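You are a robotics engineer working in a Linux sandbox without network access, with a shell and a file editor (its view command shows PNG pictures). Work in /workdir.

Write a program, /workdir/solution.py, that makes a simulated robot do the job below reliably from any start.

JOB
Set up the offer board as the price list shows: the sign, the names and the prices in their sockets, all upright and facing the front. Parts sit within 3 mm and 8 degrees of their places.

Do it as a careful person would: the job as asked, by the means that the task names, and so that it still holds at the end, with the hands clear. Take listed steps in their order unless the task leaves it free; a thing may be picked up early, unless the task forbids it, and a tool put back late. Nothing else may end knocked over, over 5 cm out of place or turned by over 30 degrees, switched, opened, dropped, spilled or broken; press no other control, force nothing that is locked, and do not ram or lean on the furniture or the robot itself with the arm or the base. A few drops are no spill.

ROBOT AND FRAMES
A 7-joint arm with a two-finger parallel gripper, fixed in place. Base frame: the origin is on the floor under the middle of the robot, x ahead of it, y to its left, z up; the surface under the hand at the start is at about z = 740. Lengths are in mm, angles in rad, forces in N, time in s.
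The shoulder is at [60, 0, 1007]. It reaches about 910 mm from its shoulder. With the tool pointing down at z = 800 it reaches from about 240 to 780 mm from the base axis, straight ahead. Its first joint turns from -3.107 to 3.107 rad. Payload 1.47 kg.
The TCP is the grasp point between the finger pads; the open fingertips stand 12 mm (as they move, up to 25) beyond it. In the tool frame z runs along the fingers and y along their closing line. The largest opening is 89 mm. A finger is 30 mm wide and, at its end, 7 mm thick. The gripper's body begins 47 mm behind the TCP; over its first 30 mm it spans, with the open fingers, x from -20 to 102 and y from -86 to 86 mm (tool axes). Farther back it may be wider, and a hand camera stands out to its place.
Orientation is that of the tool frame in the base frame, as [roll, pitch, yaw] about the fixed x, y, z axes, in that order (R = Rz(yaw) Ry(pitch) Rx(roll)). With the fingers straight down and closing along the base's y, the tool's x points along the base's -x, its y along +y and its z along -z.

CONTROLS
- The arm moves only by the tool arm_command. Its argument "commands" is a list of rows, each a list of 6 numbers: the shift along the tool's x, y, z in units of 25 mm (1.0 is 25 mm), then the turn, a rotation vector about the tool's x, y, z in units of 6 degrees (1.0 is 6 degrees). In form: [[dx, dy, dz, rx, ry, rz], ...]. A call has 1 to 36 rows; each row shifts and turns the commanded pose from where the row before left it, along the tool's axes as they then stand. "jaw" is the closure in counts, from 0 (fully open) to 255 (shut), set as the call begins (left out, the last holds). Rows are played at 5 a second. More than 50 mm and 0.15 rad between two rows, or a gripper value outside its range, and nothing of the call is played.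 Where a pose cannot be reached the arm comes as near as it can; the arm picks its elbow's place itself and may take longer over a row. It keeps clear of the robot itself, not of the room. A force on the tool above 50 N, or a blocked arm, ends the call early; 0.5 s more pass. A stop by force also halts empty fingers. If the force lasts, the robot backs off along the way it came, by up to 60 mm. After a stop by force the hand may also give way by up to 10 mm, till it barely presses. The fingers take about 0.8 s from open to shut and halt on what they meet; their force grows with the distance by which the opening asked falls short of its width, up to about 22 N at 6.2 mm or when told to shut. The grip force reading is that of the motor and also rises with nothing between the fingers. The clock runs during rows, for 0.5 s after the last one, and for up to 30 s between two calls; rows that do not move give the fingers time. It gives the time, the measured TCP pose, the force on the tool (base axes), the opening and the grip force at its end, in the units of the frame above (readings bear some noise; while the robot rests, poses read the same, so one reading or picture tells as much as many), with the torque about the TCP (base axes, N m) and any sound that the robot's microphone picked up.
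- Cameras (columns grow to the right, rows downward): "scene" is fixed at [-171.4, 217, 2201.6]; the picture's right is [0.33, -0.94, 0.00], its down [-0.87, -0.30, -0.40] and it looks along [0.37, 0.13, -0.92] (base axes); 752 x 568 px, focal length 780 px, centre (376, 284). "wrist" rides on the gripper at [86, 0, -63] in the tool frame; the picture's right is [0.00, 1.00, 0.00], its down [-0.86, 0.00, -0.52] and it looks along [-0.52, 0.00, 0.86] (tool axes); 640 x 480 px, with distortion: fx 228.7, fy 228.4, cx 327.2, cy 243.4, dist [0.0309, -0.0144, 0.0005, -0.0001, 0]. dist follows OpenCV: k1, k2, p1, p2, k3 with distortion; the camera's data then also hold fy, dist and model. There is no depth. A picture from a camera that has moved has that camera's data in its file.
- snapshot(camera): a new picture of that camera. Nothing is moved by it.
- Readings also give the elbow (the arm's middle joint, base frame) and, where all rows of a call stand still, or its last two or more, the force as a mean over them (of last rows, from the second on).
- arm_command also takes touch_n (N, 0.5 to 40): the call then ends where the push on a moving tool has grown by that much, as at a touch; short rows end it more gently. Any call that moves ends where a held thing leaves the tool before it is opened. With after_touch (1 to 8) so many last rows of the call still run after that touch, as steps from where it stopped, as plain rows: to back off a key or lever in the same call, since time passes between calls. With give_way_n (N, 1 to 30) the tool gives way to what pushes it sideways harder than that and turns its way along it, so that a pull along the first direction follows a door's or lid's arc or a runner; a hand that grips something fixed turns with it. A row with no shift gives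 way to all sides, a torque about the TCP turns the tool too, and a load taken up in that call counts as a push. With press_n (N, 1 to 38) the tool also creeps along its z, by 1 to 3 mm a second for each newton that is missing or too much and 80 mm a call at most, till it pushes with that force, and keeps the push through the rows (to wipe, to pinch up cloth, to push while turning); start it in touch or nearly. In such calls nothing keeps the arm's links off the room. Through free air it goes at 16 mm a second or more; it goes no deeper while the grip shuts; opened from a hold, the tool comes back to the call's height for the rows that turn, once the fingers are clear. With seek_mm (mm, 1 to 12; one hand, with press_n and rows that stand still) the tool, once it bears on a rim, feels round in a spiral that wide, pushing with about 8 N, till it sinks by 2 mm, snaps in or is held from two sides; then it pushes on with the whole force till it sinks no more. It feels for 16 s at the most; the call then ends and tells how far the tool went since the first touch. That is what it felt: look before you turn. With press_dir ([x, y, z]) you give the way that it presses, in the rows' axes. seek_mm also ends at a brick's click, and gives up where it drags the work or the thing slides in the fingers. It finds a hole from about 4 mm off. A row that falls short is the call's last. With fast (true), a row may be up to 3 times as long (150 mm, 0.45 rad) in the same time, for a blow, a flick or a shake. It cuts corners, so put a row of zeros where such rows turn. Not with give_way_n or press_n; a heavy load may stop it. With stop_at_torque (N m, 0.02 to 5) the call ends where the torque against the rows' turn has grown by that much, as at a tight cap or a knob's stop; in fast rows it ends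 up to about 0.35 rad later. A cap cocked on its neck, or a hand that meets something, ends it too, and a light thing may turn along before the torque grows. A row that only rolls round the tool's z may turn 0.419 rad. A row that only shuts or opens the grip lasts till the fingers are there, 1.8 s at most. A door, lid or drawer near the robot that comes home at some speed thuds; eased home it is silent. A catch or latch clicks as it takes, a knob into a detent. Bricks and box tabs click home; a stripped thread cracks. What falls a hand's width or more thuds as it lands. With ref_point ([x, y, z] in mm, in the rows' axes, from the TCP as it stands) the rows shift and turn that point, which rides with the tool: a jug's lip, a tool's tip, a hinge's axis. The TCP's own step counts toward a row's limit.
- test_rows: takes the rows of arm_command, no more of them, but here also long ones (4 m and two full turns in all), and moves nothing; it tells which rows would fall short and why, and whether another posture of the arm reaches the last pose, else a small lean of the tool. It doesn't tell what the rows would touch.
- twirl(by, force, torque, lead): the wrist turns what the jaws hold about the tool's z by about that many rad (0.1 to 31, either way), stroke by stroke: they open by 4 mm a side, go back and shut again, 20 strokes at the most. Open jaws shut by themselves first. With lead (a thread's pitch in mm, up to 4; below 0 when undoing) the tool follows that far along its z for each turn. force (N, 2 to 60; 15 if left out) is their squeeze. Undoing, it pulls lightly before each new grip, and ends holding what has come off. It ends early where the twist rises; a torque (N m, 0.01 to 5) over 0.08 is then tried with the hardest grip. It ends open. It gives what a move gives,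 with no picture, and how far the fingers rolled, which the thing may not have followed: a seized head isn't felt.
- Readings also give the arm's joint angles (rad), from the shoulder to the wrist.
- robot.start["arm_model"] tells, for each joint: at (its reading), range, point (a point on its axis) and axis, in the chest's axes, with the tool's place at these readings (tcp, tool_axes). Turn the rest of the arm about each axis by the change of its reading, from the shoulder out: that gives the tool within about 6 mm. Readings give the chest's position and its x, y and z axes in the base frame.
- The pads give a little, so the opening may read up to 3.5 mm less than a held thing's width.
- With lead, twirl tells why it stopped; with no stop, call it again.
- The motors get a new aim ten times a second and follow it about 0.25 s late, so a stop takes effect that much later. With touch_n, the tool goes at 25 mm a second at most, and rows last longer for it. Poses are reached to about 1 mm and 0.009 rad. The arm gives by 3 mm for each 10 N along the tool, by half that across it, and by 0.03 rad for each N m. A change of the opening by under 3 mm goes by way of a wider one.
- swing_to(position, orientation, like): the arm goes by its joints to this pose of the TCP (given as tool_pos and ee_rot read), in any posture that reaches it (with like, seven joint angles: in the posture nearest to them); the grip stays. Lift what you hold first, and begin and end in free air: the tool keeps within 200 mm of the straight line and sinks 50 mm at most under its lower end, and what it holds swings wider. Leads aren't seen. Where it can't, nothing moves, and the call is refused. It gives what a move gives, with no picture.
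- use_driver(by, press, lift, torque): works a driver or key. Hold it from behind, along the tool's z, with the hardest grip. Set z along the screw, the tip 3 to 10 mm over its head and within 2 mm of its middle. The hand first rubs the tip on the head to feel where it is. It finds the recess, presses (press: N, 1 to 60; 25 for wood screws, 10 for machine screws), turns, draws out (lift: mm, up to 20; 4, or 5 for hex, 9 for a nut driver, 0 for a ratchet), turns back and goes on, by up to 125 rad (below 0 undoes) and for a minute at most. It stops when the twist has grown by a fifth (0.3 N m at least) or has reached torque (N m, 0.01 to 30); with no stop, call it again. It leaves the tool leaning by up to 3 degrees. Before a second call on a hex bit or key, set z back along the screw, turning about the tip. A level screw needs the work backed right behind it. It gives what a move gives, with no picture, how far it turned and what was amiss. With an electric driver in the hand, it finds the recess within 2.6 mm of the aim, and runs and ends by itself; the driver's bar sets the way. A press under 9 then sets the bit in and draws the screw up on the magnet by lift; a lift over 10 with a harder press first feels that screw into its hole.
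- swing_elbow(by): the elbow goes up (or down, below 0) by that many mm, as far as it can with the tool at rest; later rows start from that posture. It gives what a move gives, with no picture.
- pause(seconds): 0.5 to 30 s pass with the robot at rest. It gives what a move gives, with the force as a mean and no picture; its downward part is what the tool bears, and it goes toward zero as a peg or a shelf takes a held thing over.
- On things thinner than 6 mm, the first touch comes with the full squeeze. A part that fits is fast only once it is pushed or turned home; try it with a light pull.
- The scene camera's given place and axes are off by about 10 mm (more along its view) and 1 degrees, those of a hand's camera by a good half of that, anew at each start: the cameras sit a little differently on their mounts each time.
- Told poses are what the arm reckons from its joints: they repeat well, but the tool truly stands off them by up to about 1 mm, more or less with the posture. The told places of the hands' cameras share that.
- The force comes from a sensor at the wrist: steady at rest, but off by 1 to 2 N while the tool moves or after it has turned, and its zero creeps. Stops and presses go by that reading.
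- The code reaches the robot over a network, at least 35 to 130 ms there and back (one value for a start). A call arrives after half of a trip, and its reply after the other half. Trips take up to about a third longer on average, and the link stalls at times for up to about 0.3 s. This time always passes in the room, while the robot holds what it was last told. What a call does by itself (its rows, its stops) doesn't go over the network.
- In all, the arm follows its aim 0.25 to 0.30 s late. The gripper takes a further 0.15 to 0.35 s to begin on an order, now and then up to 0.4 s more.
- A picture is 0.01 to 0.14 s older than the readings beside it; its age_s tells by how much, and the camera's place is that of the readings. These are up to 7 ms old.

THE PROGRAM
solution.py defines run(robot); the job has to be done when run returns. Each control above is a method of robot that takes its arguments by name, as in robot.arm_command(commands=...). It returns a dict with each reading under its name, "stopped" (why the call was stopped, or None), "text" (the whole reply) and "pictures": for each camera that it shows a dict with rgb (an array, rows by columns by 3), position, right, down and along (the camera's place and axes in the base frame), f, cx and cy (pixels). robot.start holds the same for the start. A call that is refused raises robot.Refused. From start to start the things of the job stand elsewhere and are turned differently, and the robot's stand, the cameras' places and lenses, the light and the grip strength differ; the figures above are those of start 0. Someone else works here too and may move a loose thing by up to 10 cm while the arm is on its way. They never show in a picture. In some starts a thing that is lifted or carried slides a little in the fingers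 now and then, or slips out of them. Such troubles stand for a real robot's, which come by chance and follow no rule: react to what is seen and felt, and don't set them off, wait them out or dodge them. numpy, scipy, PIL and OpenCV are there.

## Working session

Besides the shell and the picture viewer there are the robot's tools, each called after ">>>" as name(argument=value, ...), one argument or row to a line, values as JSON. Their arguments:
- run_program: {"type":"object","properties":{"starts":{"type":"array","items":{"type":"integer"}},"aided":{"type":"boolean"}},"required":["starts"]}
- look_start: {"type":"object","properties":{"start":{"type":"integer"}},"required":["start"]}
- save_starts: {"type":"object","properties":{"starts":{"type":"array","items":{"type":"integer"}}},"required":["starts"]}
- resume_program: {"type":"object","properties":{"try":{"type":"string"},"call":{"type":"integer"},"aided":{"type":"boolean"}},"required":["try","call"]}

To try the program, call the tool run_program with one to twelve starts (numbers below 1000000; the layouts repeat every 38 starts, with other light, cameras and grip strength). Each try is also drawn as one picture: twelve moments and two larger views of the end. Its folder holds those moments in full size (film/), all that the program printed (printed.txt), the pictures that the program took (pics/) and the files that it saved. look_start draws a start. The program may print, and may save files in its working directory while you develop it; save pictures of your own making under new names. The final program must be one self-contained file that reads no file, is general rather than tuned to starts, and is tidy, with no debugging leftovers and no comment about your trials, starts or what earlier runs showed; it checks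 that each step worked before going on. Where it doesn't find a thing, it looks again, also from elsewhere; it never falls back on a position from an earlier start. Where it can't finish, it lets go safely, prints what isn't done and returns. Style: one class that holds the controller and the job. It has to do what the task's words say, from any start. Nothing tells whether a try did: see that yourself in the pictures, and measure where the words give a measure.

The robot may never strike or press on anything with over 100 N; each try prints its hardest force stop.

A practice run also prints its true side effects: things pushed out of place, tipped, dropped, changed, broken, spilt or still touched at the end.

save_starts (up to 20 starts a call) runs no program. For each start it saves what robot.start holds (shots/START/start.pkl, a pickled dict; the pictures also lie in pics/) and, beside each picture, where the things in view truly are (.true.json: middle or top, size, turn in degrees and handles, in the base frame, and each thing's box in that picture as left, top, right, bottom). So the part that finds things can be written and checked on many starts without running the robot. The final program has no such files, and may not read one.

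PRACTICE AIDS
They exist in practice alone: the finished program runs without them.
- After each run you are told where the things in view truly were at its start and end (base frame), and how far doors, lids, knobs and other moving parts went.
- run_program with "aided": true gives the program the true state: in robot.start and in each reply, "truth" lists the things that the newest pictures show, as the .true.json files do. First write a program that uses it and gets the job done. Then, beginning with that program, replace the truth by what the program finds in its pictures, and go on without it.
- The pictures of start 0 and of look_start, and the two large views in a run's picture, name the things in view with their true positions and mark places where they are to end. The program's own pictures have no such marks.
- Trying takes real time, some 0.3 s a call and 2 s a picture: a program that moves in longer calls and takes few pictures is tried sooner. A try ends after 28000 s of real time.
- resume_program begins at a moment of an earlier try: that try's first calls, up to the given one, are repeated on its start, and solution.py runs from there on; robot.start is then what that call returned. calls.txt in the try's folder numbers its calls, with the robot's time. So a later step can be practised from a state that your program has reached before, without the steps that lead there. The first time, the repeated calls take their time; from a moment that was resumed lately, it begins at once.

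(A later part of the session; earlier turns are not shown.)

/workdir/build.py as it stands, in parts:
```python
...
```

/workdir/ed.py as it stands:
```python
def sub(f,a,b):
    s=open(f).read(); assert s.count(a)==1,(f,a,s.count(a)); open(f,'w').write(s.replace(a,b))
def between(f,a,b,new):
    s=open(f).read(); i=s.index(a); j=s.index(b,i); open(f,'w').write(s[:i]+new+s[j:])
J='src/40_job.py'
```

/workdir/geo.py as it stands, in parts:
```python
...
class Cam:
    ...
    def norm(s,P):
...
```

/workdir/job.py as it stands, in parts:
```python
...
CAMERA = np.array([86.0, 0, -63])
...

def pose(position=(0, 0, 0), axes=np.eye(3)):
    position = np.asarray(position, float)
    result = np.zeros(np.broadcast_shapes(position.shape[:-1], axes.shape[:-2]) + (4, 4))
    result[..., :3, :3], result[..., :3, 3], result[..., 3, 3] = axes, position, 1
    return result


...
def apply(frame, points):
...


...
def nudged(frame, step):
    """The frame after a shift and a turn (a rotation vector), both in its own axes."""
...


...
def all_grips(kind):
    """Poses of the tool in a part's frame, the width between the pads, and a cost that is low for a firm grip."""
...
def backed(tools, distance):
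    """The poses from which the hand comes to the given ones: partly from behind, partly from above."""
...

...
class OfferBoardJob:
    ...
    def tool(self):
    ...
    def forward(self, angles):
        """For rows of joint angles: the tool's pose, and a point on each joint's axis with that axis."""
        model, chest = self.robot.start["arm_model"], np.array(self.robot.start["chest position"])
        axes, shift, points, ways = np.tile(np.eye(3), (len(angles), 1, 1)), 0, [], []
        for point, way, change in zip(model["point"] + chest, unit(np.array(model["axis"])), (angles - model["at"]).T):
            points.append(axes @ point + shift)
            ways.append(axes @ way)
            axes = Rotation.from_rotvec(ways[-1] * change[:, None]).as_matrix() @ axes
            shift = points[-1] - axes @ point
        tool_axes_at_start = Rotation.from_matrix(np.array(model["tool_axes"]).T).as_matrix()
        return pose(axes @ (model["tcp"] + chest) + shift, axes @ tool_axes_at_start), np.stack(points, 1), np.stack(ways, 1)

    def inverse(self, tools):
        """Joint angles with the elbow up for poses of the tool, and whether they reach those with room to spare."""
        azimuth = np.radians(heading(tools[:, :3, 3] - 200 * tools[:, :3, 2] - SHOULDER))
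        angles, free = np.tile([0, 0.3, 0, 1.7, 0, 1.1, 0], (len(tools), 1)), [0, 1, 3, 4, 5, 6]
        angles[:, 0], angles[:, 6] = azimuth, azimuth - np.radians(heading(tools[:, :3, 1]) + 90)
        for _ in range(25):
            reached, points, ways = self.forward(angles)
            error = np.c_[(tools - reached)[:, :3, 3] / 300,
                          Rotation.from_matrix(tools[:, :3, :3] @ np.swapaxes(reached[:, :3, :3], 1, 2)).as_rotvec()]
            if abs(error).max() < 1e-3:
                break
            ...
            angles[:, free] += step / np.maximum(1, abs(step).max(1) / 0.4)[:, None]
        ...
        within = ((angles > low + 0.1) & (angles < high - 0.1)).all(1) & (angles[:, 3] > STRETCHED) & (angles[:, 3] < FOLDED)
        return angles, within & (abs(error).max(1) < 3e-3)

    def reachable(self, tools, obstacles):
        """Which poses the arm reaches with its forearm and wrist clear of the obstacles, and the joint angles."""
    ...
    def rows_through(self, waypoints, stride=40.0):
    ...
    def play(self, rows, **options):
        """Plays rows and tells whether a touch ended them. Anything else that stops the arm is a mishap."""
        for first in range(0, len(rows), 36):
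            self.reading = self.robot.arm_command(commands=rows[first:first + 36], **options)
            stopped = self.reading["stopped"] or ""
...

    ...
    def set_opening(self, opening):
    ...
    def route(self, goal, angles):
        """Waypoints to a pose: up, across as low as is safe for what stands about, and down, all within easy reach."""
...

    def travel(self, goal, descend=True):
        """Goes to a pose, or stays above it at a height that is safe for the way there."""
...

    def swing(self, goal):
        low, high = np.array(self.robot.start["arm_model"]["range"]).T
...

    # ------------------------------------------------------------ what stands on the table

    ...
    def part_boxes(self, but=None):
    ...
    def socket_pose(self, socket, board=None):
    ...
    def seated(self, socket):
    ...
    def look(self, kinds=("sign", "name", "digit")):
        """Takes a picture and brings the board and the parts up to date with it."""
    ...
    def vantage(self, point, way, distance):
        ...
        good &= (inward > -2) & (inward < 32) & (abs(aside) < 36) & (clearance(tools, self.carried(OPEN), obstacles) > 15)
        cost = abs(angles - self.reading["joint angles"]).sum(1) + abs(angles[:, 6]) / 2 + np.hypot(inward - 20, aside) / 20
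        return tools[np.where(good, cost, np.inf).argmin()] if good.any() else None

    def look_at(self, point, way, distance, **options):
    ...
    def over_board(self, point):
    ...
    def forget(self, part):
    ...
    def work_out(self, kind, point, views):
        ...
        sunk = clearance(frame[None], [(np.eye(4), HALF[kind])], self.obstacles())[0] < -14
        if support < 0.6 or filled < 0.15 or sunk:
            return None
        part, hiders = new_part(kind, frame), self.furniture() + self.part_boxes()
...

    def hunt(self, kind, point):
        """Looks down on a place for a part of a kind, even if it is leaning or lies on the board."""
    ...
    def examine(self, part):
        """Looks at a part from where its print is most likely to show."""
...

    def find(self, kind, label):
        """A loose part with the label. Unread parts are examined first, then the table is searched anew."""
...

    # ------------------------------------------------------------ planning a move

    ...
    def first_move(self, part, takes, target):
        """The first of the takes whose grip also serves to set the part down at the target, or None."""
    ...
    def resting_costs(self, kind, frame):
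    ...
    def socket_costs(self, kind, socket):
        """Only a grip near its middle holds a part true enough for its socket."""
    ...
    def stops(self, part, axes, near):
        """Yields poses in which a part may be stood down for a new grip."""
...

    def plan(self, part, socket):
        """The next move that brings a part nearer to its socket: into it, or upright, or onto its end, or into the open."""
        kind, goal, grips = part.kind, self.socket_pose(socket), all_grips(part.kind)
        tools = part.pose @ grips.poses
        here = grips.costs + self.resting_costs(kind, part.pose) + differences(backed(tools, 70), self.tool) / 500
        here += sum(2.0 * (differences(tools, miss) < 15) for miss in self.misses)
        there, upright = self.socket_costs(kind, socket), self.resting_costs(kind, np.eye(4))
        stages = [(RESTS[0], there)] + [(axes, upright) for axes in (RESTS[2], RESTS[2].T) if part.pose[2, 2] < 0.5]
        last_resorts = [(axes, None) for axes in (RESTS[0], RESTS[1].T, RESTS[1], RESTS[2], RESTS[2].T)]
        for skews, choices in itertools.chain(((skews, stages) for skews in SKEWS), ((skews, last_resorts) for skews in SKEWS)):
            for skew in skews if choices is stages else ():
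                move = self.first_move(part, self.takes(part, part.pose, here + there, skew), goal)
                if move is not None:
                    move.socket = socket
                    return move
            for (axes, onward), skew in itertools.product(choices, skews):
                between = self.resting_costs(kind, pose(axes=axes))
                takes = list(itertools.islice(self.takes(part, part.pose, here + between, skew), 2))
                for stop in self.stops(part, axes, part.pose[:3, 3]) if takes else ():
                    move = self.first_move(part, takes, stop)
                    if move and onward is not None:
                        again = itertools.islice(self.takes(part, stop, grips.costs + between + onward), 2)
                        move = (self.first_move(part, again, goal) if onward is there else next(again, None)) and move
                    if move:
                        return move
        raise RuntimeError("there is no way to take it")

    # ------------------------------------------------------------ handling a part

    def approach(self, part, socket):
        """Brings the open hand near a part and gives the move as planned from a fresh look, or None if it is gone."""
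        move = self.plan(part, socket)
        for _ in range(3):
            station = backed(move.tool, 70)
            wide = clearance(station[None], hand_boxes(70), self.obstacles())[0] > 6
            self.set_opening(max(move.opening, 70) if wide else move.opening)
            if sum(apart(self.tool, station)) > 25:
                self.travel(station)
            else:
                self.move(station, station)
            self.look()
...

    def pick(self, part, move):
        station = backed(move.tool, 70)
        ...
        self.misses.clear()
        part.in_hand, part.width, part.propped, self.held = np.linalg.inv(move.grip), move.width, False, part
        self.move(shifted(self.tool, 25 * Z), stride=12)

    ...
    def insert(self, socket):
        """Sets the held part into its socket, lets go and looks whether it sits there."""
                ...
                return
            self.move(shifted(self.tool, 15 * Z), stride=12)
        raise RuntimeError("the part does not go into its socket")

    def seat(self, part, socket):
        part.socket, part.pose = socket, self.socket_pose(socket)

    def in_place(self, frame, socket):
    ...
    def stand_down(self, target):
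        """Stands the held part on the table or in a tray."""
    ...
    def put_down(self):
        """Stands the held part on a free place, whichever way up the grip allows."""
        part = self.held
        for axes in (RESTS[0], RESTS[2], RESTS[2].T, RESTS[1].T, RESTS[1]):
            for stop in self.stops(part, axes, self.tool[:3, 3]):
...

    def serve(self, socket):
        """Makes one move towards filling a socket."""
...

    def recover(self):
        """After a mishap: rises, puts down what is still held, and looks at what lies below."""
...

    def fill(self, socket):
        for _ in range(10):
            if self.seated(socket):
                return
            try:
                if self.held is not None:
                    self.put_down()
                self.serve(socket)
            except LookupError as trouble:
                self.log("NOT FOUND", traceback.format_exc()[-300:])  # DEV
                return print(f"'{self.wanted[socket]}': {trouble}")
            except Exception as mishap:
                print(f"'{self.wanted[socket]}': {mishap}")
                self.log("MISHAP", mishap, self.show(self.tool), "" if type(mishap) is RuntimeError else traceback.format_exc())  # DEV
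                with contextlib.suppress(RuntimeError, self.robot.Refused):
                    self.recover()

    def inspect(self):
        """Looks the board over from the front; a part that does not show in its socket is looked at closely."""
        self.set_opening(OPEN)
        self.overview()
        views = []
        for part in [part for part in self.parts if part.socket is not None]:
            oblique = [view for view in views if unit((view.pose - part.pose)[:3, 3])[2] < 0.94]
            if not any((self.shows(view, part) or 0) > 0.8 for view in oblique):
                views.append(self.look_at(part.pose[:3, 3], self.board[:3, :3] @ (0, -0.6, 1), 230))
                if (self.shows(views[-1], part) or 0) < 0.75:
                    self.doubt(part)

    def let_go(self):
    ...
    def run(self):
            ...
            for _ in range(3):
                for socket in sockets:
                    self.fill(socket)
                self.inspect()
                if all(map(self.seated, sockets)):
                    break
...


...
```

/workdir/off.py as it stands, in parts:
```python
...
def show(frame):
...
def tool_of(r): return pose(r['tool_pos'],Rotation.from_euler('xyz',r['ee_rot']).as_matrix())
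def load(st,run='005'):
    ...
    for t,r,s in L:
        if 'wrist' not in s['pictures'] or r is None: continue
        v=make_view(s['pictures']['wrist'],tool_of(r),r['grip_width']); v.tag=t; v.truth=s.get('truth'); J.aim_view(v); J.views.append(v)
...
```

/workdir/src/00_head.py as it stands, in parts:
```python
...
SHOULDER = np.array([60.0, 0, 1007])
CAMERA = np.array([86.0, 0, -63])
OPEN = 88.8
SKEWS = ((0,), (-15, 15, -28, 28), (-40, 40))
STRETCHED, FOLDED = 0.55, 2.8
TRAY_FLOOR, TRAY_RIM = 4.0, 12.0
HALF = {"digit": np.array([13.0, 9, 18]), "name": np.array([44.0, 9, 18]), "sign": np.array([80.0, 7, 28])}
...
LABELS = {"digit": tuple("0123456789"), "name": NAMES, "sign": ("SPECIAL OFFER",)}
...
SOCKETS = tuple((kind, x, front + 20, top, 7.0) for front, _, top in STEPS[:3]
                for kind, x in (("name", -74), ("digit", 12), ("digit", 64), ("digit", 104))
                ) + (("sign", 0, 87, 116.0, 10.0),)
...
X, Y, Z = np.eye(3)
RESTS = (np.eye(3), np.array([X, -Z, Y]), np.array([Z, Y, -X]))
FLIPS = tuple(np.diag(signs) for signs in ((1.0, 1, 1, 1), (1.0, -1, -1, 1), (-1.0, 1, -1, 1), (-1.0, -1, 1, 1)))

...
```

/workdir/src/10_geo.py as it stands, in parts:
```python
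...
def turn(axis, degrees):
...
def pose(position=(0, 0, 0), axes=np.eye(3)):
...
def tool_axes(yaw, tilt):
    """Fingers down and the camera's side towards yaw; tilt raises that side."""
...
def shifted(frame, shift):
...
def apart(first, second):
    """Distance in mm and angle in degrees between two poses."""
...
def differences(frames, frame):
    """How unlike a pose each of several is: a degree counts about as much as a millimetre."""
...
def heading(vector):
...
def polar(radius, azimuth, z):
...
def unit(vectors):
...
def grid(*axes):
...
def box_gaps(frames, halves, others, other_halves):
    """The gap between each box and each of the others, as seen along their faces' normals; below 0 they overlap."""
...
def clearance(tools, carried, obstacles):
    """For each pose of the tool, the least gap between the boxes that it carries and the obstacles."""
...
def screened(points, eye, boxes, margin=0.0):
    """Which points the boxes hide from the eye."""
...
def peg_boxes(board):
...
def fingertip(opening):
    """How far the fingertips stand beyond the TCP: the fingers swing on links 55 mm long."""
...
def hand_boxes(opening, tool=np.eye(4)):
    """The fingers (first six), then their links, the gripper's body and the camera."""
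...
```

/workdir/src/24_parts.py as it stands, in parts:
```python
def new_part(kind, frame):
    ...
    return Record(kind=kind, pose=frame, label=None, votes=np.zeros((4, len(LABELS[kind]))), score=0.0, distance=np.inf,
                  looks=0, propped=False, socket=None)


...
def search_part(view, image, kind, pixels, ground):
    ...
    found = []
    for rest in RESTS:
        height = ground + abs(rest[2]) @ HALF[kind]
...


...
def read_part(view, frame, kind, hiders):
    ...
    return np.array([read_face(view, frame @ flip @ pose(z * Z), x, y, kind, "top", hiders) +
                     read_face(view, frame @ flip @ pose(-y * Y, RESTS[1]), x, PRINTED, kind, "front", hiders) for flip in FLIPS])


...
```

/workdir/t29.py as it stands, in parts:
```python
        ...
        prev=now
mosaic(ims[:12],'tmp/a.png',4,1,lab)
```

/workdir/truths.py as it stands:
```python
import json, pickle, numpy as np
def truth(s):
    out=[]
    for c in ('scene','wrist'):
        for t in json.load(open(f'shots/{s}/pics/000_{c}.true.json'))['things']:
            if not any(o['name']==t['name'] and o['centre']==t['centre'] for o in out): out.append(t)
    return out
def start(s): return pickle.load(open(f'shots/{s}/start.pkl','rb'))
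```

```bash
cd /workdir && cat > t33.py <<'EOF'
from off import *
import os
for run in sys.argv[1:]:
    st,calls=pickle.load(open(f'runs/{run}/calls.pkl','rb'))
    J=OfferBoardJob(types.SimpleNamespace(start=st))
    idx=[i for i,c in enumerate(calls) if 'tool_pos' in c[2]]
    T=np.array([tool_of(calls[i][2]) for i in idx]); A=np.array([calls[i][2]['joint angles'] for i in idx])
    B,good=J.inverse(T); d=abs(A-B).max(1)
    print(run,len(idx),'diff>0.3:',(d>.3).sum(),'>1:',(d>1).sum(),'j3 max %.2f'%abs(A[:,2]).max(),'j5 max %.2f'%abs(A[:,4]).max(),'j6 min %.2f'%A[:,5].min(), 'j7 max %.2f'%abs(A[:,6]).max())
    for i,c in enumerate(calls):
        if c[0]=='test_rows' and 'would fall short' in c[2]:
            k=max(j for j in range(len(idx)) if idx[j]<i); print('  ',i+1,A[k],B[k],c[2]['would fall short'].split('(',1)[1][:60])
print(np.array(st['arm_model']['range']).T)
EOF
python t33.py 014_start0 014_start6 014_start22 014_start33 013_start19 013_start37 013_start14
```

```text
014_start0 1021 diff>0.3: 565 >1: 46 j3 max 3.08 j5 max 2.92 j6 min -1.44 j7 max 2.88
   924 [-2.24 -0.7   2.46  2.37 -0.55 -0.84  0.61] [ 0.33  0.56  0.    2.42 -0.23 -0.72  0.04] row 26: joint 7 at its end (1 is at the shoulder); short by 
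   926 [-2.51 -0.59  2.79  2.4  -0.4  -0.76  0.32] [ 0.33  0.56  0.    2.42 -0.23 -0.72  0.05] row 23: joint 7 at its end (1 is at the shoulder); short by 
   1467 [ 0.96 -1.1   0.49  2.61  0.44  1.58  1.42] [ 1.75 -0.93  0.    2.64  0.    1.44  1.97] row 9: the arm would meet the robot's body; short by 4.0 mm 
   1469 [ 1.43 -0.95  0.21  2.63  0.18  1.46  1.76] [ 1.74 -0.92  0.    2.63  0.    1.43  1.96] row 7: the arm would meet the robot's body; short by 13.0 mm
   1472 [ 1.65 -0.12  0.08  1.61  0.01  1.65 -0.01] [ 1.75 -0.11  0.    1.61  0.    1.65 -0.01] row 12: the arm would meet the robot's body; short by 21.0 m
   1637 [ 0.89 -1.23  0.52  2.62  0.5   1.68  1.33] [ 1.8  -1.    0.    2.66  0.    1.47  1.99] row 9: the arm would meet the robot's body; short by 6.0 mm 
   1639 [ 1.54 -1.01  0.17  2.66  0.15  1.49  1.8 ] [ 1.8  -0.99  0.    2.66  0.    1.47  1.99] row 5: the arm would meet the robot's body; short by 3.0 mm 
   1642 [ 1.75 -0.11  0.05  1.61  0.01  1.65 -0.01] [ 1.81 -0.11  0.    1.6   0.    1.65 -0.  ] row 10: the arm would meet the robot's body; short by 12.0 m
014_start6 778 diff>0.3: 548 >1: 96 j3 max 2.49 j5 max 1.39 j6 min -1.24 j7 max 3.06
   818 [ 0.54 -1.71 -0.06  2.74 -0.3   1.96 -2.24] [-0.07 -1.7   0.    2.77 -0.11  1.84 -2.76] row 5: the arm would meet the robot's body; short by 2.0 mm 
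   820 [ 0.54 -1.71 -0.06  2.74 -0.3   1.96 -2.24] [-0.06 -1.7   0.    2.77 -0.11  1.84 -2.75] row 5: the arm would meet the robot's body; short by 2.0 mm 
   823 [-0.31 -0.12 -0.04  1.61 -0.01  1.65  0.01] [-0.36 -0.12  0.    1.61 -0.    1.65  0.  ] row 21: the arm would meet the robot's body; short by 4.0 mm
   1187 [ 2.91 -0.34 -0.54  2.27 -0.43  1.31  2.15] [ 2.3  -0.28  0.    2.28 -0.27  1.24  2.  ] row 3: the arm would meet the robot's body; short by 4.0 mm 
   1189 [ 2.91 -0.34 -0.54  2.27 -0.43  1.31  2.15] [ 2.3  -0.28  0.    2.28 -0.27  1.24  2.  ] row 3: the arm would meet the robot's body; short by 4.0 mm 
   1192 [ 2.91 -0.29 -0.51  2.01 -0.38  1.51  2.06] [ 2.3  -0.25  0.    2.02 -0.25  1.46  1.94] row 3: the arm would meet the robot's body; short by 19.0 mm
   1194 [ 2.91 -0.29 -0.51  2.01 -0.38  1.51  2.06] [ 2.31 -0.25  0.    2.02 -0.25  1.46  1.94] row 3: the arm would meet the robot's body; short by 19.0 mm
   1197 [ 2.89 -0.28 -0.49  1.92 -0.37  1.59  2.04] [ 2.31 -0.25  0.    1.93 -0.25  1.55  1.92] row 3: the arm would meet the robot's body; short by 17.0 mm
   1199 [ 2.89 -0.28 -0.49  1.92 -0.37  1.59  2.04] [ 2.31 -0.25  0.    1.93 -0.25  1.54  1.92] row 3: the arm would meet the robot's body; short by 17.0 mm
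   1202 [ 2.87 -0.26 -0.46  1.82 -0.35  1.67  2.01] [ 2.31 -0.23  0.    1.83 -0.25  1.63  1.9 ] row 3: the arm would meet the robot's body; short by 19.0 mm
   1204 [ 2.87 -0.26 -0.47  1.82 -0.35  1.67  2.01] [ 2.31 -0.23  0.    1.83 -0.25  1.63  1.91] row 3: the arm would meet the robot's body; short by 18.0 mm
   1207 [ 2.85 -0.23 -0.45  1.71 -0.34  1.75  1.98] [ 2.32 -0.21  0.    1.72 -0.25  1.71  1.89] row 3: the arm would meet the robot's body; short by 18.0 mm
   1209 [ 2.85 -0.23 -0.45  1.71 -0.34  1.75  1.98] [ 2.32 -0.2   0.    1.72 -0.25  1.71  1.89] row 3: the arm would meet the robot's body; short by 18.0 mm
   1212 [ 2.96 -0.23 -0.53  1.65 -0.36  1.8   1.98] [ 2.32 -0.19  0.    1.66 -0.25  1.76  1.88] row 3: the arm would meet the robot's body; short by 20.0 mm
   1214 [ 2.96 -0.22 -0.53  1.65 -0.36  1.8   1.98] [ 2.32 -0.19  0.    1.66 -0.25  1.76  1.88] row 3: the arm would meet the robot's body; short by 20.0 mm
   1217 [ 2.96 -0.22 -0.53  1.64 -0.36  1.8   1.98] [ 2.32 -0.19  0.    1.65 -0.25  1.76  1.88] row 3: the arm would meet the robot's body; short by 20.0 mm
   1219 [ 2.96 -0.22 -0.53  1.64 -0.36  1.8   1.98] [ 2.32 -0.19  0.    1.65 -0.25  1.76  1.88] row 3: the arm would meet the robot's body; short by 20.0 mm
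   1222 [ 2.96 -0.22 -0.53  1.64 -0.36  1.8   1.98] [ 2.32 -0.19  0.    1.65 -0.25  1.76  1.88] row 3: the arm would meet the robot's body; short by 20.0 mm
   1224 [ 2.96 -0.22 -0.53  1.64 -0.36  1.8   1.98] [ 2.32 -0.19  0.    1.65 -0.25  1.76  1.88] row 3: the arm would meet the robot's body; short by 20.0 mm
   1227 [ 2.96 -0.22 -0.53  1.64 -0.36  1.8   1.98] [ 2.32 -0.19  0.    1.65 -0.25  1.76  1.88] row 3: the arm would meet the robot's body; short by 20.0 mm
   1229 [ 2.96 -0.22 -0.53  1.64 -0.36  1.8   1.98] [ 2.32 -0.19  0.    1.65 -0.25  1.76  1.88] row 3: the arm would meet the robot's body; short by 20.0 mm
   1232 [ 2.96 -0.22 -0.53  1.64 -0.36  1.8   1.98] [ 2.32 -0.19  0.    1.65 -0.25  1.76  1.88] row 3: the arm would meet the robot's body; short by 20.0 mm
   1234 [ 2.96 -0.22 -0.53  1.64 -0.36  1.8   1.98] [ 2.32 -0.19  0.    1.65 -0.25  1.76  1.88] row 3: the arm would meet the robot's body; short by 20.0 mm
   1237 [ 2.96 -0.22 -0.53  1.64 -0.36  1.8   1.98] [ 2.32 -0.19  0.    1.65 -0.25  1.76  1.88] row 3: the arm would meet the robot's body; short by 20.0 mm
   1239 [ 2.96 -0.22 -0.53  1.64 -0.36  1.8   1.98] [ 2.32 -0.19  0.    1.65 -0.25  1.76  1.88] row 3: the arm would meet the robot's body; short by 20.0 mm
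   1242 [ 2.96 -0.22 -0.53  1.64 -0.36  1.8   1.98] [ 2.32 -0.19  0.    1.65 -0.25  1.76  1.88] row 3: the arm would meet the robot's body; short by 20.0 mm
   1244 [ 2.96 -0.22 -0.53  1.64 -0.36  1.8   1.98] [ 2.32 -0.19  0.    1.65 -0.25  1.76  1.88] row 3: the arm would meet the robot's body; short by 20.0 mm
   1247 [ 2.96 -0.22 -0.53  1.64 -0.36  1.8   1.98] [ 2.32 -0.19  0.    1.65 -0.25  1.76  1.88] row 3: the arm would meet the robot's body; short by 20.0 mm
   1249 [ 2.96 -0.22 -0.53  1.64 -0.36  1.8   1.98] [ 2.32 -0.19  0.    1.65 -0.25  1.76  1.88] row 3: the arm would meet the robot's body; short by 20.0 mm
   1252 [ 2.96 -0.22 -0.53  1.64 -0.36  1.8   1.98] [ 2.32 -0.19  0.    1.65 -0.25  1.76  1.88] row 3: the arm would meet the robot's body; short by 20.0 mm
   1254 [ 2.96 -0.22 -0.53  1.64 -0.36  1.8   1.98] [ 2.32 -0.19  0.    1.65 -0.25  1.76  1.88] row 3: the arm would meet the robot's body; short by 20.0 mm
   1257 [ 2.96 -0.22 -0.53  1.64 -0.36  1.8   1.98] [ 2.32 -0.19  0.    1.65 -0.25  1.76  1.88] row 3: the arm would meet the robot's body; short by 20.0 mm
   1259 [ 2.96 -0.22 -0.53  1.64 -0.36  1.8   1.98] [ 2.32 -0.19  0.    1.65 -0.25  1.76  1.88] row 3: the arm would meet the robot's body; short by 20.0 mm
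   1262 [ 2.96 -0.22 -0.53  1.64 -0.36  1.8   1.98] [ 2.32 -0.19  0.    1.65 -0.25  1.76  1.88] row 3: the arm would meet the robot's body; short by 20.0 mm
   1264 [ 2.96 -0.22 -0.53  1.64 -0.36  1.8   1.98] [ 2.32 -0.19  0.    1.65 -0.25  1.76  1.88] row 3: the arm would meet the robot's body; short by 20.0 mm
   1267 [ 2.96 -0.22 -0.53  1.64 -0.36  1.8   1.98] [ 2.32 -0.19  0.    1.65 -0.25  1.76  1.88] row 3: the arm would meet the robot's body; short by 20.0 mm
   1269 [ 2.96 -0.22 -0.53  1.64 -0.36  1.8   1.98] [ 2.32 -0.19  0.    1.65 -0.25  1.76  1.88] row 3: the arm would meet the robot's body; short by 20.0 mm
014_start22 1356 diff>0.3: 730 >1: 77 j3 max 2.06 j5 max 1.70 j6 min -0.16 j7 max 2.91
   2347 [ 1.62 -0.87  0.23  2.6   0.17  1.41  1.16] [ 1.94 -0.84  0.    2.6  -0.    1.39  1.36] row 3: the arm would meet the robot's body; short by 8.0 mm 
   2349 [ 1.85 -0.84  0.07  2.6   0.04  1.39  1.31] [ 1.94 -0.84  0.    2.6  -0.    1.39  1.36] row 3: the arm would meet the robot's body; short by 14.0 mm
   2352 [ 1.9  -0.12  0.04  1.61  0.    1.65 -0.01] [ 1.94 -0.12  0.    1.61  0.    1.64 -0.  ] row 7: the arm would meet the robot's body; short by 12.0 mm
   2364 [ 1.95 -0.7  -0.01  2.53 -0.01  1.32  0.01] [ 1.94 -0.71  0.    2.53 -0.    1.32  0.  ] row 4: the arm would meet the robot's body; short by 7.0 mm 
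   2366 [ 1.95 -0.7  -0.01  2.53 -0.01  1.32  0.01] [ 1.94 -0.71  0.    2.53 -0.    1.32  0.  ] row 4: the arm would meet the robot's body; short by 7.0 mm 
   2369 [ 1.9  -0.12  0.03  1.61  0.    1.64 -0.  ] [ 1.94 -0.12  0.    1.61 -0.    1.64  0.  ] row 11: the arm would meet the robot's body; short by 16.0 m
   2381 [ 1.95 -0.71 -0.01  2.53 -0.    1.32  0.01] [ 1.94 -0.71  0.    2.53  0.    1.32 -0.  ] row 4: the arm would meet the robot's body; short by 9.0 mm 
   2383 [ 1.95 -0.7  -0.01  2.53 -0.    1.32  0.01] [ 1.94 -0.7   0.    2.53  0.    1.32 -0.  ] row 4: the arm would meet the robot's body; short by 9.0 mm 
   2386 [ 1.9  -0.11  0.03  1.61  0.01  1.65 -0.  ] [ 1.94 -0.11  0.    1.61  0.    1.65 -0.  ] row 11: the arm would meet the robot's body; short by 17.0 m
   2398 [ 1.94 -0.71 -0.    2.53 -0.    1.32 -0.  ] [ 1.93 -0.71  0.    2.53 -0.    1.32 -0.  ] row 4: the arm would meet the robot's body; short by 4.0 mm 
   2400 [ 1.94 -0.7  -0.    2.53 -0.    1.32 -0.  ] [ 1.93 -0.7   0.    2.53 -0.    1.32 -0.  ] row 4: the arm would meet the robot's body; short by 6.0 mm 
   2403 [ 1.92 -0.12  0.01  1.61  0.    1.65 -0.01] [ 1.93 -0.11  0.    1.61 -0.    1.65 -0.  ] row 11: the arm would meet the robot's body; short by 16.0 m
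014_start33 488 diff>0.3: 277 >1: 33 j3 max 1.71 j5 max 1.98 j6 min 0.15 j7 max 2.95
013_start19 301 diff>0.3: 87 >1: 0 j3 max 0.87 j5 max 1.82 j6 min -0.88 j7 max 2.92
013_start37 199 diff>0.3: 100 >1: 6 j3 max 0.91 j5 max 0.60 j6 min 0.28 j7 max 2.61
013_start14 290 diff>0.3: 179 >1: 6 j3 max 1.06 j5 max 1.80 j6 min 0.14 j7 max 3.04
[[-3.05 -2.02 -3.05 -0.05 -3.05 -1.66 -3.05]
 [ 3.05  2.06  3.05  3.16  3.05  3.11  3.05]]
```

View /workdir/start0/pics/000_scene.png

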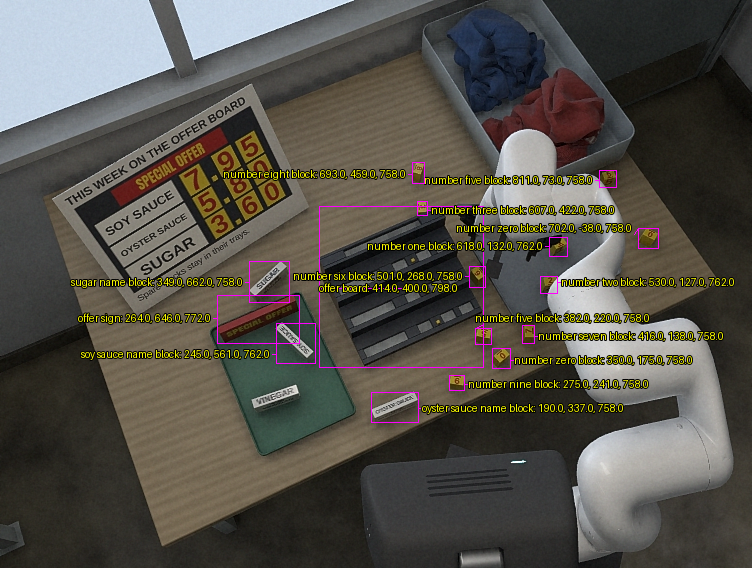

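```bash
cd /workdir && cat truths.py | head -20; python - <<'EOF'
from off import *
for s in (0,3,6,14,19,22,25,33,37):
    p=start(s)['pictures']['scene']; print(s,np.array(p['position']),np.array(p['along']), start(s)['chest position'])
st,calls=pickle.load(open('runs/014_start22/calls.pkl','rb'))
print(calls[2346][2]['text'])
for run,ids in (('014_start22',(2347,2352,2364)),('014_start6',(818,823,1187)),('014_start0',(1467,1472,1637))):
    st,calls=pickle.load(open(f'runs/{run}/calls.pkl','rb'))
    J=OfferBoardJob(types.SimpleNamespace(start=st))
    for i in ids:
        k=i-1
        while 'tool_pos' not in calls[k][2]: k-=1
        T=tool_of(calls[k][2]); n=int(calls[i-1][2]['would fall short'].split('(row ')[1].split(':')[0])
        for r in calls[i-1][1]['commands'][:n]: T=nudged(T,np.array(r)*np.repeat((25,np.radians(6)),3))
        A,_=J.inverse(T[None]); P=J.forward(A)[1][0]
        print(run,i,show(T),'cam',apply(T,CAMERA).round(),'elbow',P[3].round(),'wrist',P[5].round(),P[6].round())
EOF
```

```text
import json, pickle, numpy as np
def truth(s):
    out=[]
    for c in ('scene','wrist'):
        for t in json.load(open(f'shots/{s}/pics/000_{c}.true.json'))['things']:
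            if not any(o['name']==t['name'] and o['centre']==t['centre'] for o in out): out.append(t)
    return out
def start(s): return pickle.load(open(f'shots/{s}/start.pkl','rb'))
0 [-171.4  217.  2201.6] [ 0.37  0.13 -0.92] [0.0, -0.1, 1007.0]
3 [  41.3  219.8 1872.2] [ 0.19  0.16 -0.97] [0.0, 0.0, 1007.1]
6 [  57.9  -99.1 2288.2] [ 0.33  0.1  -0.94] [0.0, -0.1, 1006.8]
14 [-746.2  581.4 1876.4] [ 0.71 -0.08 -0.7 ] [-0.1, -0.1, 1007.1]
19 [ 114.8  -50.3 2274.8] [ 0.18  0.3  -0.94] [-0.1, 0.0, 1007.0]
22 [ 571.2   14.6 1929.4] [-0.13  0.24 -0.96] [-0.0, 0.1, 1007.1]
25 [-575.9  739.7 1262.4] [ 0.88 -0.31 -0.37] [-0.1, 0.0, 1006.9]
33 [ -62.6  240.8 2302. ] [ 0.24  0.16 -0.96] [0.0, -0.1, 1007.0]
37 [ 221.2  -38.  1939.9] [ 0.17  0.4  -0.9 ] [0.1, -0.0, 1007.0]
would fall short: row 3, 4, 5, 6, 7, 8, 9 (row 3: the arm would meet the robot's body; short by 8.0 mm and 0.017 rad; no clear posture reaches the last pose from here)
014_start22 2347 [-36 218 1006|yaw 36 up 0.00 0.00 -1.00] cam [  34.  268. 1070.] elbow [ 137. -172. 1237.] wrist [  -6.  148. 1253.] [ -36.  218. 1156.]
014_start22 2352 [-104 299 1102|yaw 88 up 0.00 0.01 -1.00] cam [-101.  385. 1165.] elbow [ 100.  -71. 1293.] wrist [ -69.  232. 1348.] [-105.  298. 1251.]
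014_start22 2364 [-23 216 999|yaw 111 up -0.00 -0.00 -1.00] cam [ -54.  296. 1062.] elbow [ 130. -183. 1231.] wrist [   4.  145. 1246.] [ -23.  216. 1149.]
014_start6 818 [147 -33 1034|yaw 129 up -0.21 0.08 -0.97] cam [  82.   40. 1077.] elbow [-236.   28. 1024.] wrist [  25.    3. 1258.] [ 118.  -16. 1180.]
014_start6 823 [153 14 1044|yaw -142 up -0.25 -0.02 -0.97] cam [  75.  -46. 1083.] elbow [-187.  162. 1043.] wrist [  35.   16. 1273.] [ 122.   -6. 1189.]
014_start6 1187 [-156 303 987|yaw 25 up 0.26 -0.01 -0.96] cam [ -96.  331. 1071.] elbow [  83.  -24. 1303.] wrist [-157.  223. 1233.] [-191.  285. 1132.]
014_start0 1467 [-19 180 991|yaw 20 up 0.00 -0.01 -1.00] cam [  62.  209. 1054.] elbow [ 153. -211. 1195.] wrist [  12.  108. 1237.] [ -19.  178. 1141.]
014_start0 1472 [-50 225 1042|yaw 57 up 0.01 0.01 -1.00] cam [  -4.  297. 1106.] elbow [ 138. -156. 1248.] wrist [ -18.  156. 1289.] [ -51.  224. 1192.]
014_start0 1637 [-20 164 994|yaw 18 up -0.00 -0.02 -1.00] cam [  62.  189. 1057.] elbow [ 167. -220. 1177.] wrist [  16.   91. 1239.] [ -19.  161. 1144.]
```

```bash
cd /workdir && cat > t34.py <<'EOF'
from off import *
import glob
ok=[];bad=[]
for run in [r[5:] for r in glob.glob('runs/01[34]_*')+glob.glob('runs/009_*')]:
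    st,calls=pickle.load(open(f'runs/{run}/calls.pkl','rb'))
    J=OfferBoardJob(types.SimpleNamespace(start=st)); last=st
    for c in calls:
        if 'tool_pos' in c[2]:
            last=c[2]; T=tool_of(last); ok.append((T,run[:3]!='014'))
        if c[0]=='test_rows' and "robot's body" in c[2].get('would fall short',''):
            T=tool_of(last); n=int(c[2]['would fall short'].split('(row ')[1].split(':')[0])
            for r in c[1]['commands'][:n]: T=nudged(T,np.array(r)*np.repeat((25,np.radians(6)),3))
            bad.append(T)
def pts(T):
    A,_=J.inverse(T); P=J.forward(A)[1]; return P[:,5],T[:,:3,3]
im=np.full((700,1400,3),255,np.uint8)
for T,col in ((np.array([t for t,n in ok if not n]),(180,180,180)),(np.array([t for t,n in ok if n]),(0,150,0)),(np.array(bad),(0,0,255))):
    for o,P in zip((0,700),pts(T)):
        for p in P:
            if p[0]<400 and p[1]>-150: cv2.circle(im,(int(o+550-p[1]),int(400-p[0])),3,col,-1)
for o in (0,700):
    for g in range(-300,600,100):
        cv2.line(im,(o+550-g,0),(o+550-g,700),(220,200,200)) if -150<g<550 else 0; cv2.line(im,(o,400-g),(o+700,400-g),(220,200,200))
    cv2.circle(im,(o+550,400),6,(255,0,0),2)
cv2.imwrite('tmp/a.png',cv2.resize(im,None,fx=.8,fy=.8,interpolation=cv2.INTER_AREA))
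EOF
python t34.py
```

```text
(no output)
```

View /workdir/tmp/a.png

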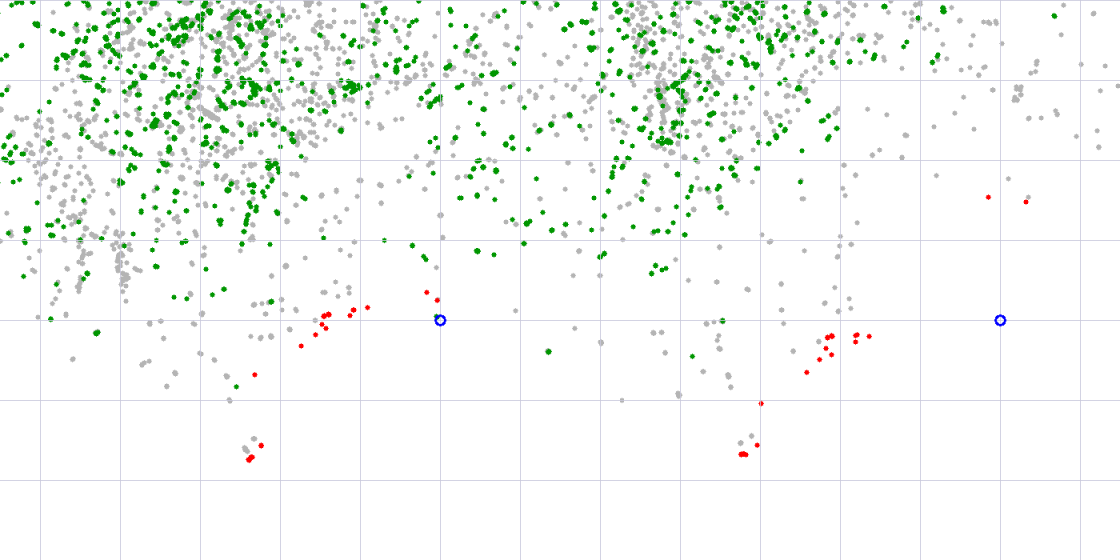

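```bash
cd /workdir && cp -r src tmp/src_before_recovery && cat > e_.py <<'EOF'
from ed import *
H='src/00_head.py'
sub(H,'''CAMERA = np.array''','''MAST = np.array([-105.0, 110])
CAMERA = np.array''')
sub(H,'''SKEWS = ((0,), (-15, 15, -28, 28), (-40, 40))
''','''SKEWS = ((0,), (-15, 15, -28, 28), (-40, 40))
''')
sub(H,'''RESTS = (np.eye(3), np.array([X, -Z, Y]), np.array([Z, Y, -X]))
''','''UPRIGHT, FLAT, ON_END = np.eye(3), np.array([X, -Z, Y]), np.array([Z, Y, -X])
RESTS = (UPRIGHT, ON_END, ON_END.T, FLAT.T, FLAT)
''')
sub('src/24_parts.py','for rest in RESTS:','for rest in (UPRIGHT, FLAT, ON_END):')
sub('src/24_parts.py','RESTS[1]','FLAT')
sub('src/24_parts.py','looks=0, propped=False, socket=None)','looks=0, propped=False, stuck=False, socket=None)')
sub(J,'''        return angles, within & (abs(error).max(1) < 3e-3)
''','''        clear = np.linalg.norm(np.stack([points[:, 5], tools[:, :3, 3]])[..., :2] - MAST, axis=2).min(0) > 190
        return angles, within & clear & (abs(error).max(1) < 3e-3)
''')
between(J,'    def travel(','    # ------------------------------------------------------------ what stands','''    def playable(self, rows):
        return "would fall short" not in self.robot.test_rows(commands=rows)

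    def travel(self, goal, descend=True):
        """Goes to a pose, or stays above it at a height that is safe for the way there."""
        angles, good = self.inverse(goal[None])
        for attempt in range(3 if good[0] else 0):
            if attempt or (self.held is None and abs(self.reading["joint angles"][2]) > TWISTED):
                self.untangle()
            path = self.route(goal, angles[0])
            end = goal if descend else path[-1]
            rows = self.rows_through([path[0], *path, path[-1], end, end])
            while rows and self.playable(rows[:36]):
                self.play(rows[:36])
                rows = rows[36:]
            if not rows:
                return
        self.misses.append(goal)
        raise RuntimeError("there is no way to a pose")

    def untangle(self):
        """Brings the arm into an easy posture, high over the table."""
        self.log("UNTANGLE", np.array(self.reading["joint angles"]))  # DEV
        rise = self.rows_through([shifted(self.tool, max(self.table_z + 280 - self.tool[2, 3], 0) * Z)])
        if self.playable(rise):
            self.play(rise)
        for azimuth in np.clip(heading(self.tool[:3, 3] - SHOULDER) + np.array([0, -35, 35]), -45, 65):
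            for radius, tilt in ((430, 0), (540, 30), (330, 0)):
                with contextlib.suppress(self.robot.Refused):
                    return self.swing(pose(polar(radius, azimuth, self.table_z + 420), tool_axes(azimuth, tilt)))

    def swing(self, goal):
        low, high = np.array(self.robot.start["arm_model"]["range"]).T
        self.reading = self.robot.swing_to(position=goal[:3, 3].tolist(),
                                           orientation=Rotation.from_matrix(goal[:3, :3]).as_euler("xyz").tolist(),
                                           like=np.clip(self.inverse(goal[None])[0][0], low, high).tolist())
        if self.reading["stopped"]:
            raise RuntimeError(f"the arm was stopped: {self.reading['stopped']}")

''')
sub(H,'STRETCHED, FOLDED = 0.55, 2.8','STRETCHED, FOLDED, TWISTED = 0.55, 2.8, 1.5')
sub(J,'''        cost = abs(angles - self.reading["joint angles"]).sum(1) + abs(angles[:, 6]) / 2 + np.hypot(inward - 20, aside) / 20
''','''        cost = abs(angles - self.reading["joint angles"]).sum(1) + abs(angles[:, 6]) / 2 + np.hypot(inward - 20, aside) / 20
        cost += 5 * self.missed(tools)
''')
sub(J,'''    def swing(self, goal):''','''    def missed(self, tools):
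        """How often each pose of the tool has been tried in vain since a part was last taken."""
        return sum((differences(tools, miss) < 15 for miss in self.misses), np.zeros(len(tools)))

    def swing(self, goal):''')
sub(J,'''        if support < 0.6 or filled < 0.15 or sunk:
''','''        if support < 0.6 or support + filled / 2 < 0.8 or sunk:
''')
between(J,'    def find(self, kind, label):','    # ------------------------------------------------------------ planning','''    def litter(self):
        """A part that has come to lie on the board, where it may be in the way, or None."""
        while True:
            while self.strays:
                self.hunt(*self.strays.pop())
            part = next((part for part in self.parts if part.propped and not part.stuck
                         and self.over_board(part.pose[:3, 3])), None)
            if part is None or part.label is not None or part.looks >= 2:
                return part
            self.examine(part)

    def find(self, kind, label):
        """The part to move next on the way to one with the label. Unread parts are examined, and stood up if they
        lie so that they cannot be read; after that the table is searched anew."""
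        places = [place for place in (self.last_seen.get(label), self.board[:3, 3]) if place is not None]
        places += [polar(radius, azimuth, self.table_z) for radius in (420, 640) for azimuth in (0, -35, -70, 35, 65, 90)]
        index = LABELS[kind].index(label)
        while (litter := self.litter()) is None:
            loose = [part for part in self.parts if part.kind == kind and part.socket is None and not part.stuck]
            matches = [part for part in loose if part.label == label]
            unread = [part for part in loose if part.label is None and part.looks < 6]
            fallen = [part for part in loose if part.label is None and abs(part.pose[2, 2]) < 0.9 and part.score > 1.55]
            if matches:
                return min(matches, key=lambda part: np.linalg.norm((part.pose - self.board)[:2, 3]) - 300 * part.pose[2, 2])
            if fallen and not unread:
                return fallen[0]
            if not unread and not places:
                raise LookupError("it was not found where the fingers can take it")
            with contextlib.suppress(RuntimeError):
                if unread:
                    self.examine(min(unread, key=lambda part: part.looks - part.votes[:, index].max() + part.votes.max()
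                                     - part.score + apart(part.pose, self.tool)[0] / 500))
                else:
                    self.hunt(kind, places.pop(0))
        return litter

''')
between(J,'    def plan(self, part, socket):','    def pick(','''    def plan(self, part, socket):
        """The next move for a part: into its socket, or upright, or so that it can be stood upright, or just into
        the open. With no socket it stays off the board. Gives None if the fingers cannot take it."""
        kind, grips = part.kind, all_grips(part.kind)
        tools = part.pose @ grips.poses
        here = grips.costs + self.resting_costs(kind, part.pose) + differences(backed(tools, 70), self.tool) / 500
        here += 2 * (self.missed(tools) + self.missed(backed(tools, 70)))
        upright = self.resting_costs(kind, np.eye(4))
        there = None if socket is None else self.socket_costs(kind, socket)
        stages = [(UPRIGHT, there)] + [(axes, upright) for axes in RESTS[1:] if part.pose[2, 2] < 0.5]
        for skews in SKEWS[:1 if part.propped or part.socket is not None else 2 if kind == "digit" else 3]:
            for skew in skews if socket is not None else ():
                move = self.first_move(part, self.takes(part, part.pose, here + there, skew), self.socket_pose(socket))
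                if move is not None:
                    move.socket = socket
                    return move
            for (axes, onward), skew in itertools.product(stages + [(axes, None) for axes in RESTS], skews):
                between = self.resting_costs(kind, pose(axes=axes))
                if onward is not None and not np.isfinite(between + onward).any():
                    continue
                takes = list(itertools.islice(self.takes(part, part.pose, here + between, skew), 2))
                for stop in self.stops(part, axes, part.pose[:3, 3]) if takes else ():
                    move = self.first_move(part, takes, stop)
                    if move and onward is not None:
                        again = itertools.islice(self.takes(part, stop, grips.costs + between + onward), 2)
                        move = (self.first_move(part, again, self.socket_pose(socket)) if onward is there else next(again, None)) and move
                    if move:
                        return move
        return None

    def slides(self, part):
        """Shifts by which a part can slide without meeting anything or falling, the shortest first."""
        half, obstacles, shifts = HALF[part.kind], self.obstacles(part), []
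        lengths, depth = np.arange(0, 121, 3.0), abs(part.pose[2, :3]) @ half + 5
        for way in self.board[:3, :3] @ turn(Z, np.arange(0, 360, 45)) @ X:
            path = shifted(part.pose, lengths[:, None] * way)
            gaps = box_gaps(path[:, None], half[None], *map(np.array, zip(*obstacles)))[:, 0]
            free = (gaps > np.minimum(gaps[0], 0) - 2).all(1)
            ahead = path[:, :3, 3] + 10 * way
            free[1:] &= screened(ahead, ahead - depth * Z, obstacles)[1:]
            longest = lengths[np.logical_and.accumulate(free)].max()
            shifts += [length * way for length in {min(longest, 24), longest} if length >= 9]
        return sorted(shifts, key=np.linalg.norm)

    def stroke(self, part, slide):
        """The first and the last pose of the shut fingers as they push a part through a slide, or None."""
        way, own, obstacles, hand = unit(slide), [(part.pose, HALF[part.kind])], self.obstacles(part), hand_boxes(0)
        choices = grid(range(0, 360, 90), (0, 20, -20, 40), (0, -5, 5, -10, 10), (-4, 2, 8, 13))
        choices = choices[np.argsort(abs(choices[:, 1:] + (0, 0, 4)) @ (0.2, 1, 0.5))]
        axes = np.array([tool_axes(heading(way) + yaw, tilt) for yaw, tilt, _, _ in choices])
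        tools = pose(part.pose[:3, 3] + choices[:, 2:] @ [np.cross(Z, way), Z] - fingertip(0) * axes[:, :, 2], axes)
        good = clearance(tools, hand[:6], own) < -4
        while (touching := clearance(tools, hand, own) < 4).any():
            tools[touching, :3, 3] -= 2 * way
        ends = shifted(tools, slide + 5 * way)
        for share, rise in itertools.product(np.linspace(0, 1, 6), (0, 30, 70)):
            if good.any():
                poses = shifted(tools[good] + share * (ends - tools)[good], rise * Z)
                good[good] = clearance(poses, hand, obstacles + own * (share == 0)) > 1.5
        for poses in (tools, ends, shifted(tools, 70 * Z)):
            if good.any():
                good[good] = self.reachable(poses[good], obstacles)[0] & (self.missed(poses[good]) == 0)
        return (tools[good][0], ends[good][0]) if good.any() else None

    # ------------------------------------------------------------ handling a part

    def approach(self, part, socket, move):
        """Brings the open hand near a part and gives the move as planned anew from a look there, or None."""
        for _ in range(3):
            station, label = backed(move.tool, 70), part.label
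            wide = clearance(station[None], hand_boxes(70), self.obstacles())[0] > 6
            self.set_opening(max(move.opening, 70) if wide else move.opening)
            if sum(apart(self.tool, station)) > 25:
                self.travel(station)
            else:
                self.move(station, station)
            self.look()
            move = self.plan(part, socket) if part.label == label and any(part is other for other in self.parts) else None
            if move is None or sum(apart(self.tool, backed(move.tool, 70))) < 25:
                break
        return move

''')
sub(J,'''        part.in_hand, part.width, part.propped, self.held = np.linalg.inv(move.grip), move.width, False, part
''','''        part.in_hand, part.width, self.held = np.linalg.inv(move.grip), move.width, part
        part.propped, part.socket, part.looks = False, None, 0
''')
sub(J,'''            self.move(shifted(self.tool, 15 * Z), stride=12)
        raise RuntimeError("the part does not go into its socket")
''','''            self.move(shifted(self.tool, 15 * Z), stride=12)
        self.strays += [(kind, seat[:3, 3]) for kind in ("name", "digit")]
        raise RuntimeError("the part does not go into its socket")
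''')
sub(J,'for axes in (RESTS[0], RESTS[2], RESTS[2].T, RESTS[1].T, RESTS[1]):','for axes in RESTS:')
between(J,'    def serve(self, socket):','    def recover(','''    def carry(self, part, socket):
        """Makes the next move with a part. Tells whether there is one."""
        move = self.plan(part, socket)
        if move is None:
            return False
        move = self.approach(part, socket, move)
        if move is not None:
            self.log("move", self.show(move.tool), "open", round(move.opening), "to", move.socket,  # DEV
                     self.show(move.target) if move.socket is None else "", "grip", move.grip[:3, 3])  # DEV
            self.pick(part, move)
            if move.socket is None:
                self.stand_down(move.target)
            else:
                self.insert(socket)
        return True

    def push(self, part, slide):
        """Slides a part with the shut fingers, as far as it goes easily. Tells whether they can get at it."""
        stroke = self.stroke(part, slide)
        if stroke is None:
            return False
        first, last = stroke
        self.log("PUSH", slide @ self.board[:3, :3], self.show(first))  # DEV
        self.set_opening(0)
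        self.travel(shifted(first, 70 * Z))
        self.misses.append(first)
        if not self.move(first, stride=5, touch_n=5):
            self.move(last, stride=4, touch_n=4)
        self.log("  pushed to", apart(self.tool, last)[0])  # DEV
        self.forget(part)
        self.strays.append((part.kind, part.pose[:3, 3] + (self.tool - first)[:3, 3] * (1, 1, 0)))
        back = shifted(self.tool, -3 * unit(slide))
        self.move(back, shifted(back, 70 * Z), stride=15)
        return True

    def loosen(self, part):
        """Makes room round a part that the fingers cannot take: slides it along or takes a neighbour away."""
        slides, costs = self.slides(part), all_grips(part.kind).costs + self.resting_costs(part.kind, part.pose)
        self.log("LOOSEN", len(slides))  # DEV
        for slide in slides:
            if next(self.takes(part, shifted(part.pose, slide), costs), None) and self.push(part, slide):
                return
        others = [other for other in self.parts if other is not part and other.label in self.wanted]
        gaps = [clearance(other.pose[None], [(np.eye(4), HALF[other.kind])], [(part.pose, HALF[part.kind])])[0] for other in others]
        if any(self.carry(others[index], None) for index in np.argsort(gaps) if gaps[index] < 25):
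            return
        part.stuck = not any(self.push(part, slide) for slide in reversed(slides))

    def serve(self, socket):
        """Makes one move towards filling a socket."""
        part = self.find(SOCKETS[socket][0], self.wanted[socket])
        self.log("serve", socket, part.label, self.show(part.pose))  # DEV
        homes = [home for home in (socket, *range(len(SOCKETS))) if self.wanted[home] == part.label and not self.seated(home)]
        for home in homes:
            if self.in_place(part.pose, home):
                return self.seat(part, home)
        others = self.part_boxes(part) + peg_boxes(self.board)
        homes = [home for home in homes if clearance(self.socket_pose(home)[None], [(np.eye(4), HALF[part.kind])], others)[0] > 0]
        if not self.carry(part, homes[0] if homes else None):
            self.loosen(part)

''')
sub(J,'''        part.socket, part.pose = socket, self.socket_pose(socket)
''','''        part.socket, part.pose, part.propped = socket, self.socket_pose(socket), False
''')
between(J,'    def fill(self, socket):','    def inspect(','''    def fill(self, socket):
        """Works at a socket till it is filled, and tells whether it is."""
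        for _ in range(15):
            try:
                if self.held is not None:
                    self.put_down()
                self.serve(socket)
            except LookupError as trouble:
                self.log("NOT FOUND", traceback.format_exc()[-300:])  # DEV
                print(f"'{self.wanted[socket]}': {trouble}")
                break
            except Exception as mishap:
                print(f"'{self.wanted[socket]}': {mishap}")
                self.log("MISHAP", mishap, self.show(self.tool), "" if type(mishap) is RuntimeError else traceback.format_exc())  # DEV
                with contextlib.suppress(RuntimeError, self.robot.Refused):
                    self.recover()
            if self.seated(socket):
                return True
        return False

    def fill_all(self):
        """Fills the sockets from the lowest step up, also those that had to be emptied again on the way."""
        failed = []
        for _ in range(3 * len(SOCKETS)):
            socket = next((socket for socket in range(len(SOCKETS)) if not self.seated(socket) and socket not in failed), None)
            if socket is not None and not self.fill(socket):
                failed.append(socket)

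''')
sub(J,'''                for socket in sockets:
                    self.fill(socket)
                self.inspect()
''','''                self.fill_all()
                self.inspect()
''')
EOF
python e_.py && python build.py && grep -n "def screened" -A12 src/10_geo.py | head -3 && cat t14.py && python -V
```

```text
116:def screened(points, eye, boxes, margin=0.0):
117-    """Which points the boxes hide from the eye."""
118-    hidden = np.zeros(len(points), bool)
from off import *
WANT=['SUGAR','3','6','0','OYSTER SAUCE','5','8','0','SOY SAUCE','7','9','5','SPECIAL OFFER']
def tilt(t): return round(np.degrees(np.arctan2(t[2,0],-t[2,2])))
t=time.time(); print([len(all_grips(k).costs) for k in HALF],time.time()-t)
for st in ALL:
    J=OfferBoardJob(types.SimpleNamespace(start=start(st))); J.mount,J.board,J.table_z=pickle.load(open(f'/workdir/tmp/cal{st}.pkl','rb'))
    J.parts,J.stand,J.basket,J.trays=pickle.load(open(f'tmp/world{st}.pkl','rb')); out=[]; t0=time.time()
    for s,w in enumerate(WANT):
        c=[p for p in J.parts if p.label==w and p.socket is None] or [p for p in J.parts if p.label is None and p.kind==SOCKETS[s][0] and p.score>1.3]
        if not c: out.append(w+':none'); continue
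        p=c[0]; o=w[:3]+':'
        for k in range(4):
            try: m=J.plan(p,s)
            except RuntimeError as e: o+='FAIL'+show(p.pose); break
            sk=wrapped(heading(m.tool[:3,1])-heading((p.pose@m.grip)[:3,1]))
            o+=f'({tilt(m.tool)},{tilt(m.target@m.grip)}'+(f' w{m.width:.0f}' if m.width>20 else '')+(f' sk{sk:.0f}' if abs(sk)>1 else '')+(' tight' if m.opening<m.width+10 else '')+')'; p.pose=m.target
            if m.socket is not None: p.socket=s; break
        if not o.endswith(':(0,0)'): out.append(o)
    print(st,round(time.time()-t0,1),' '.join(out))
Python 3.13.15
```

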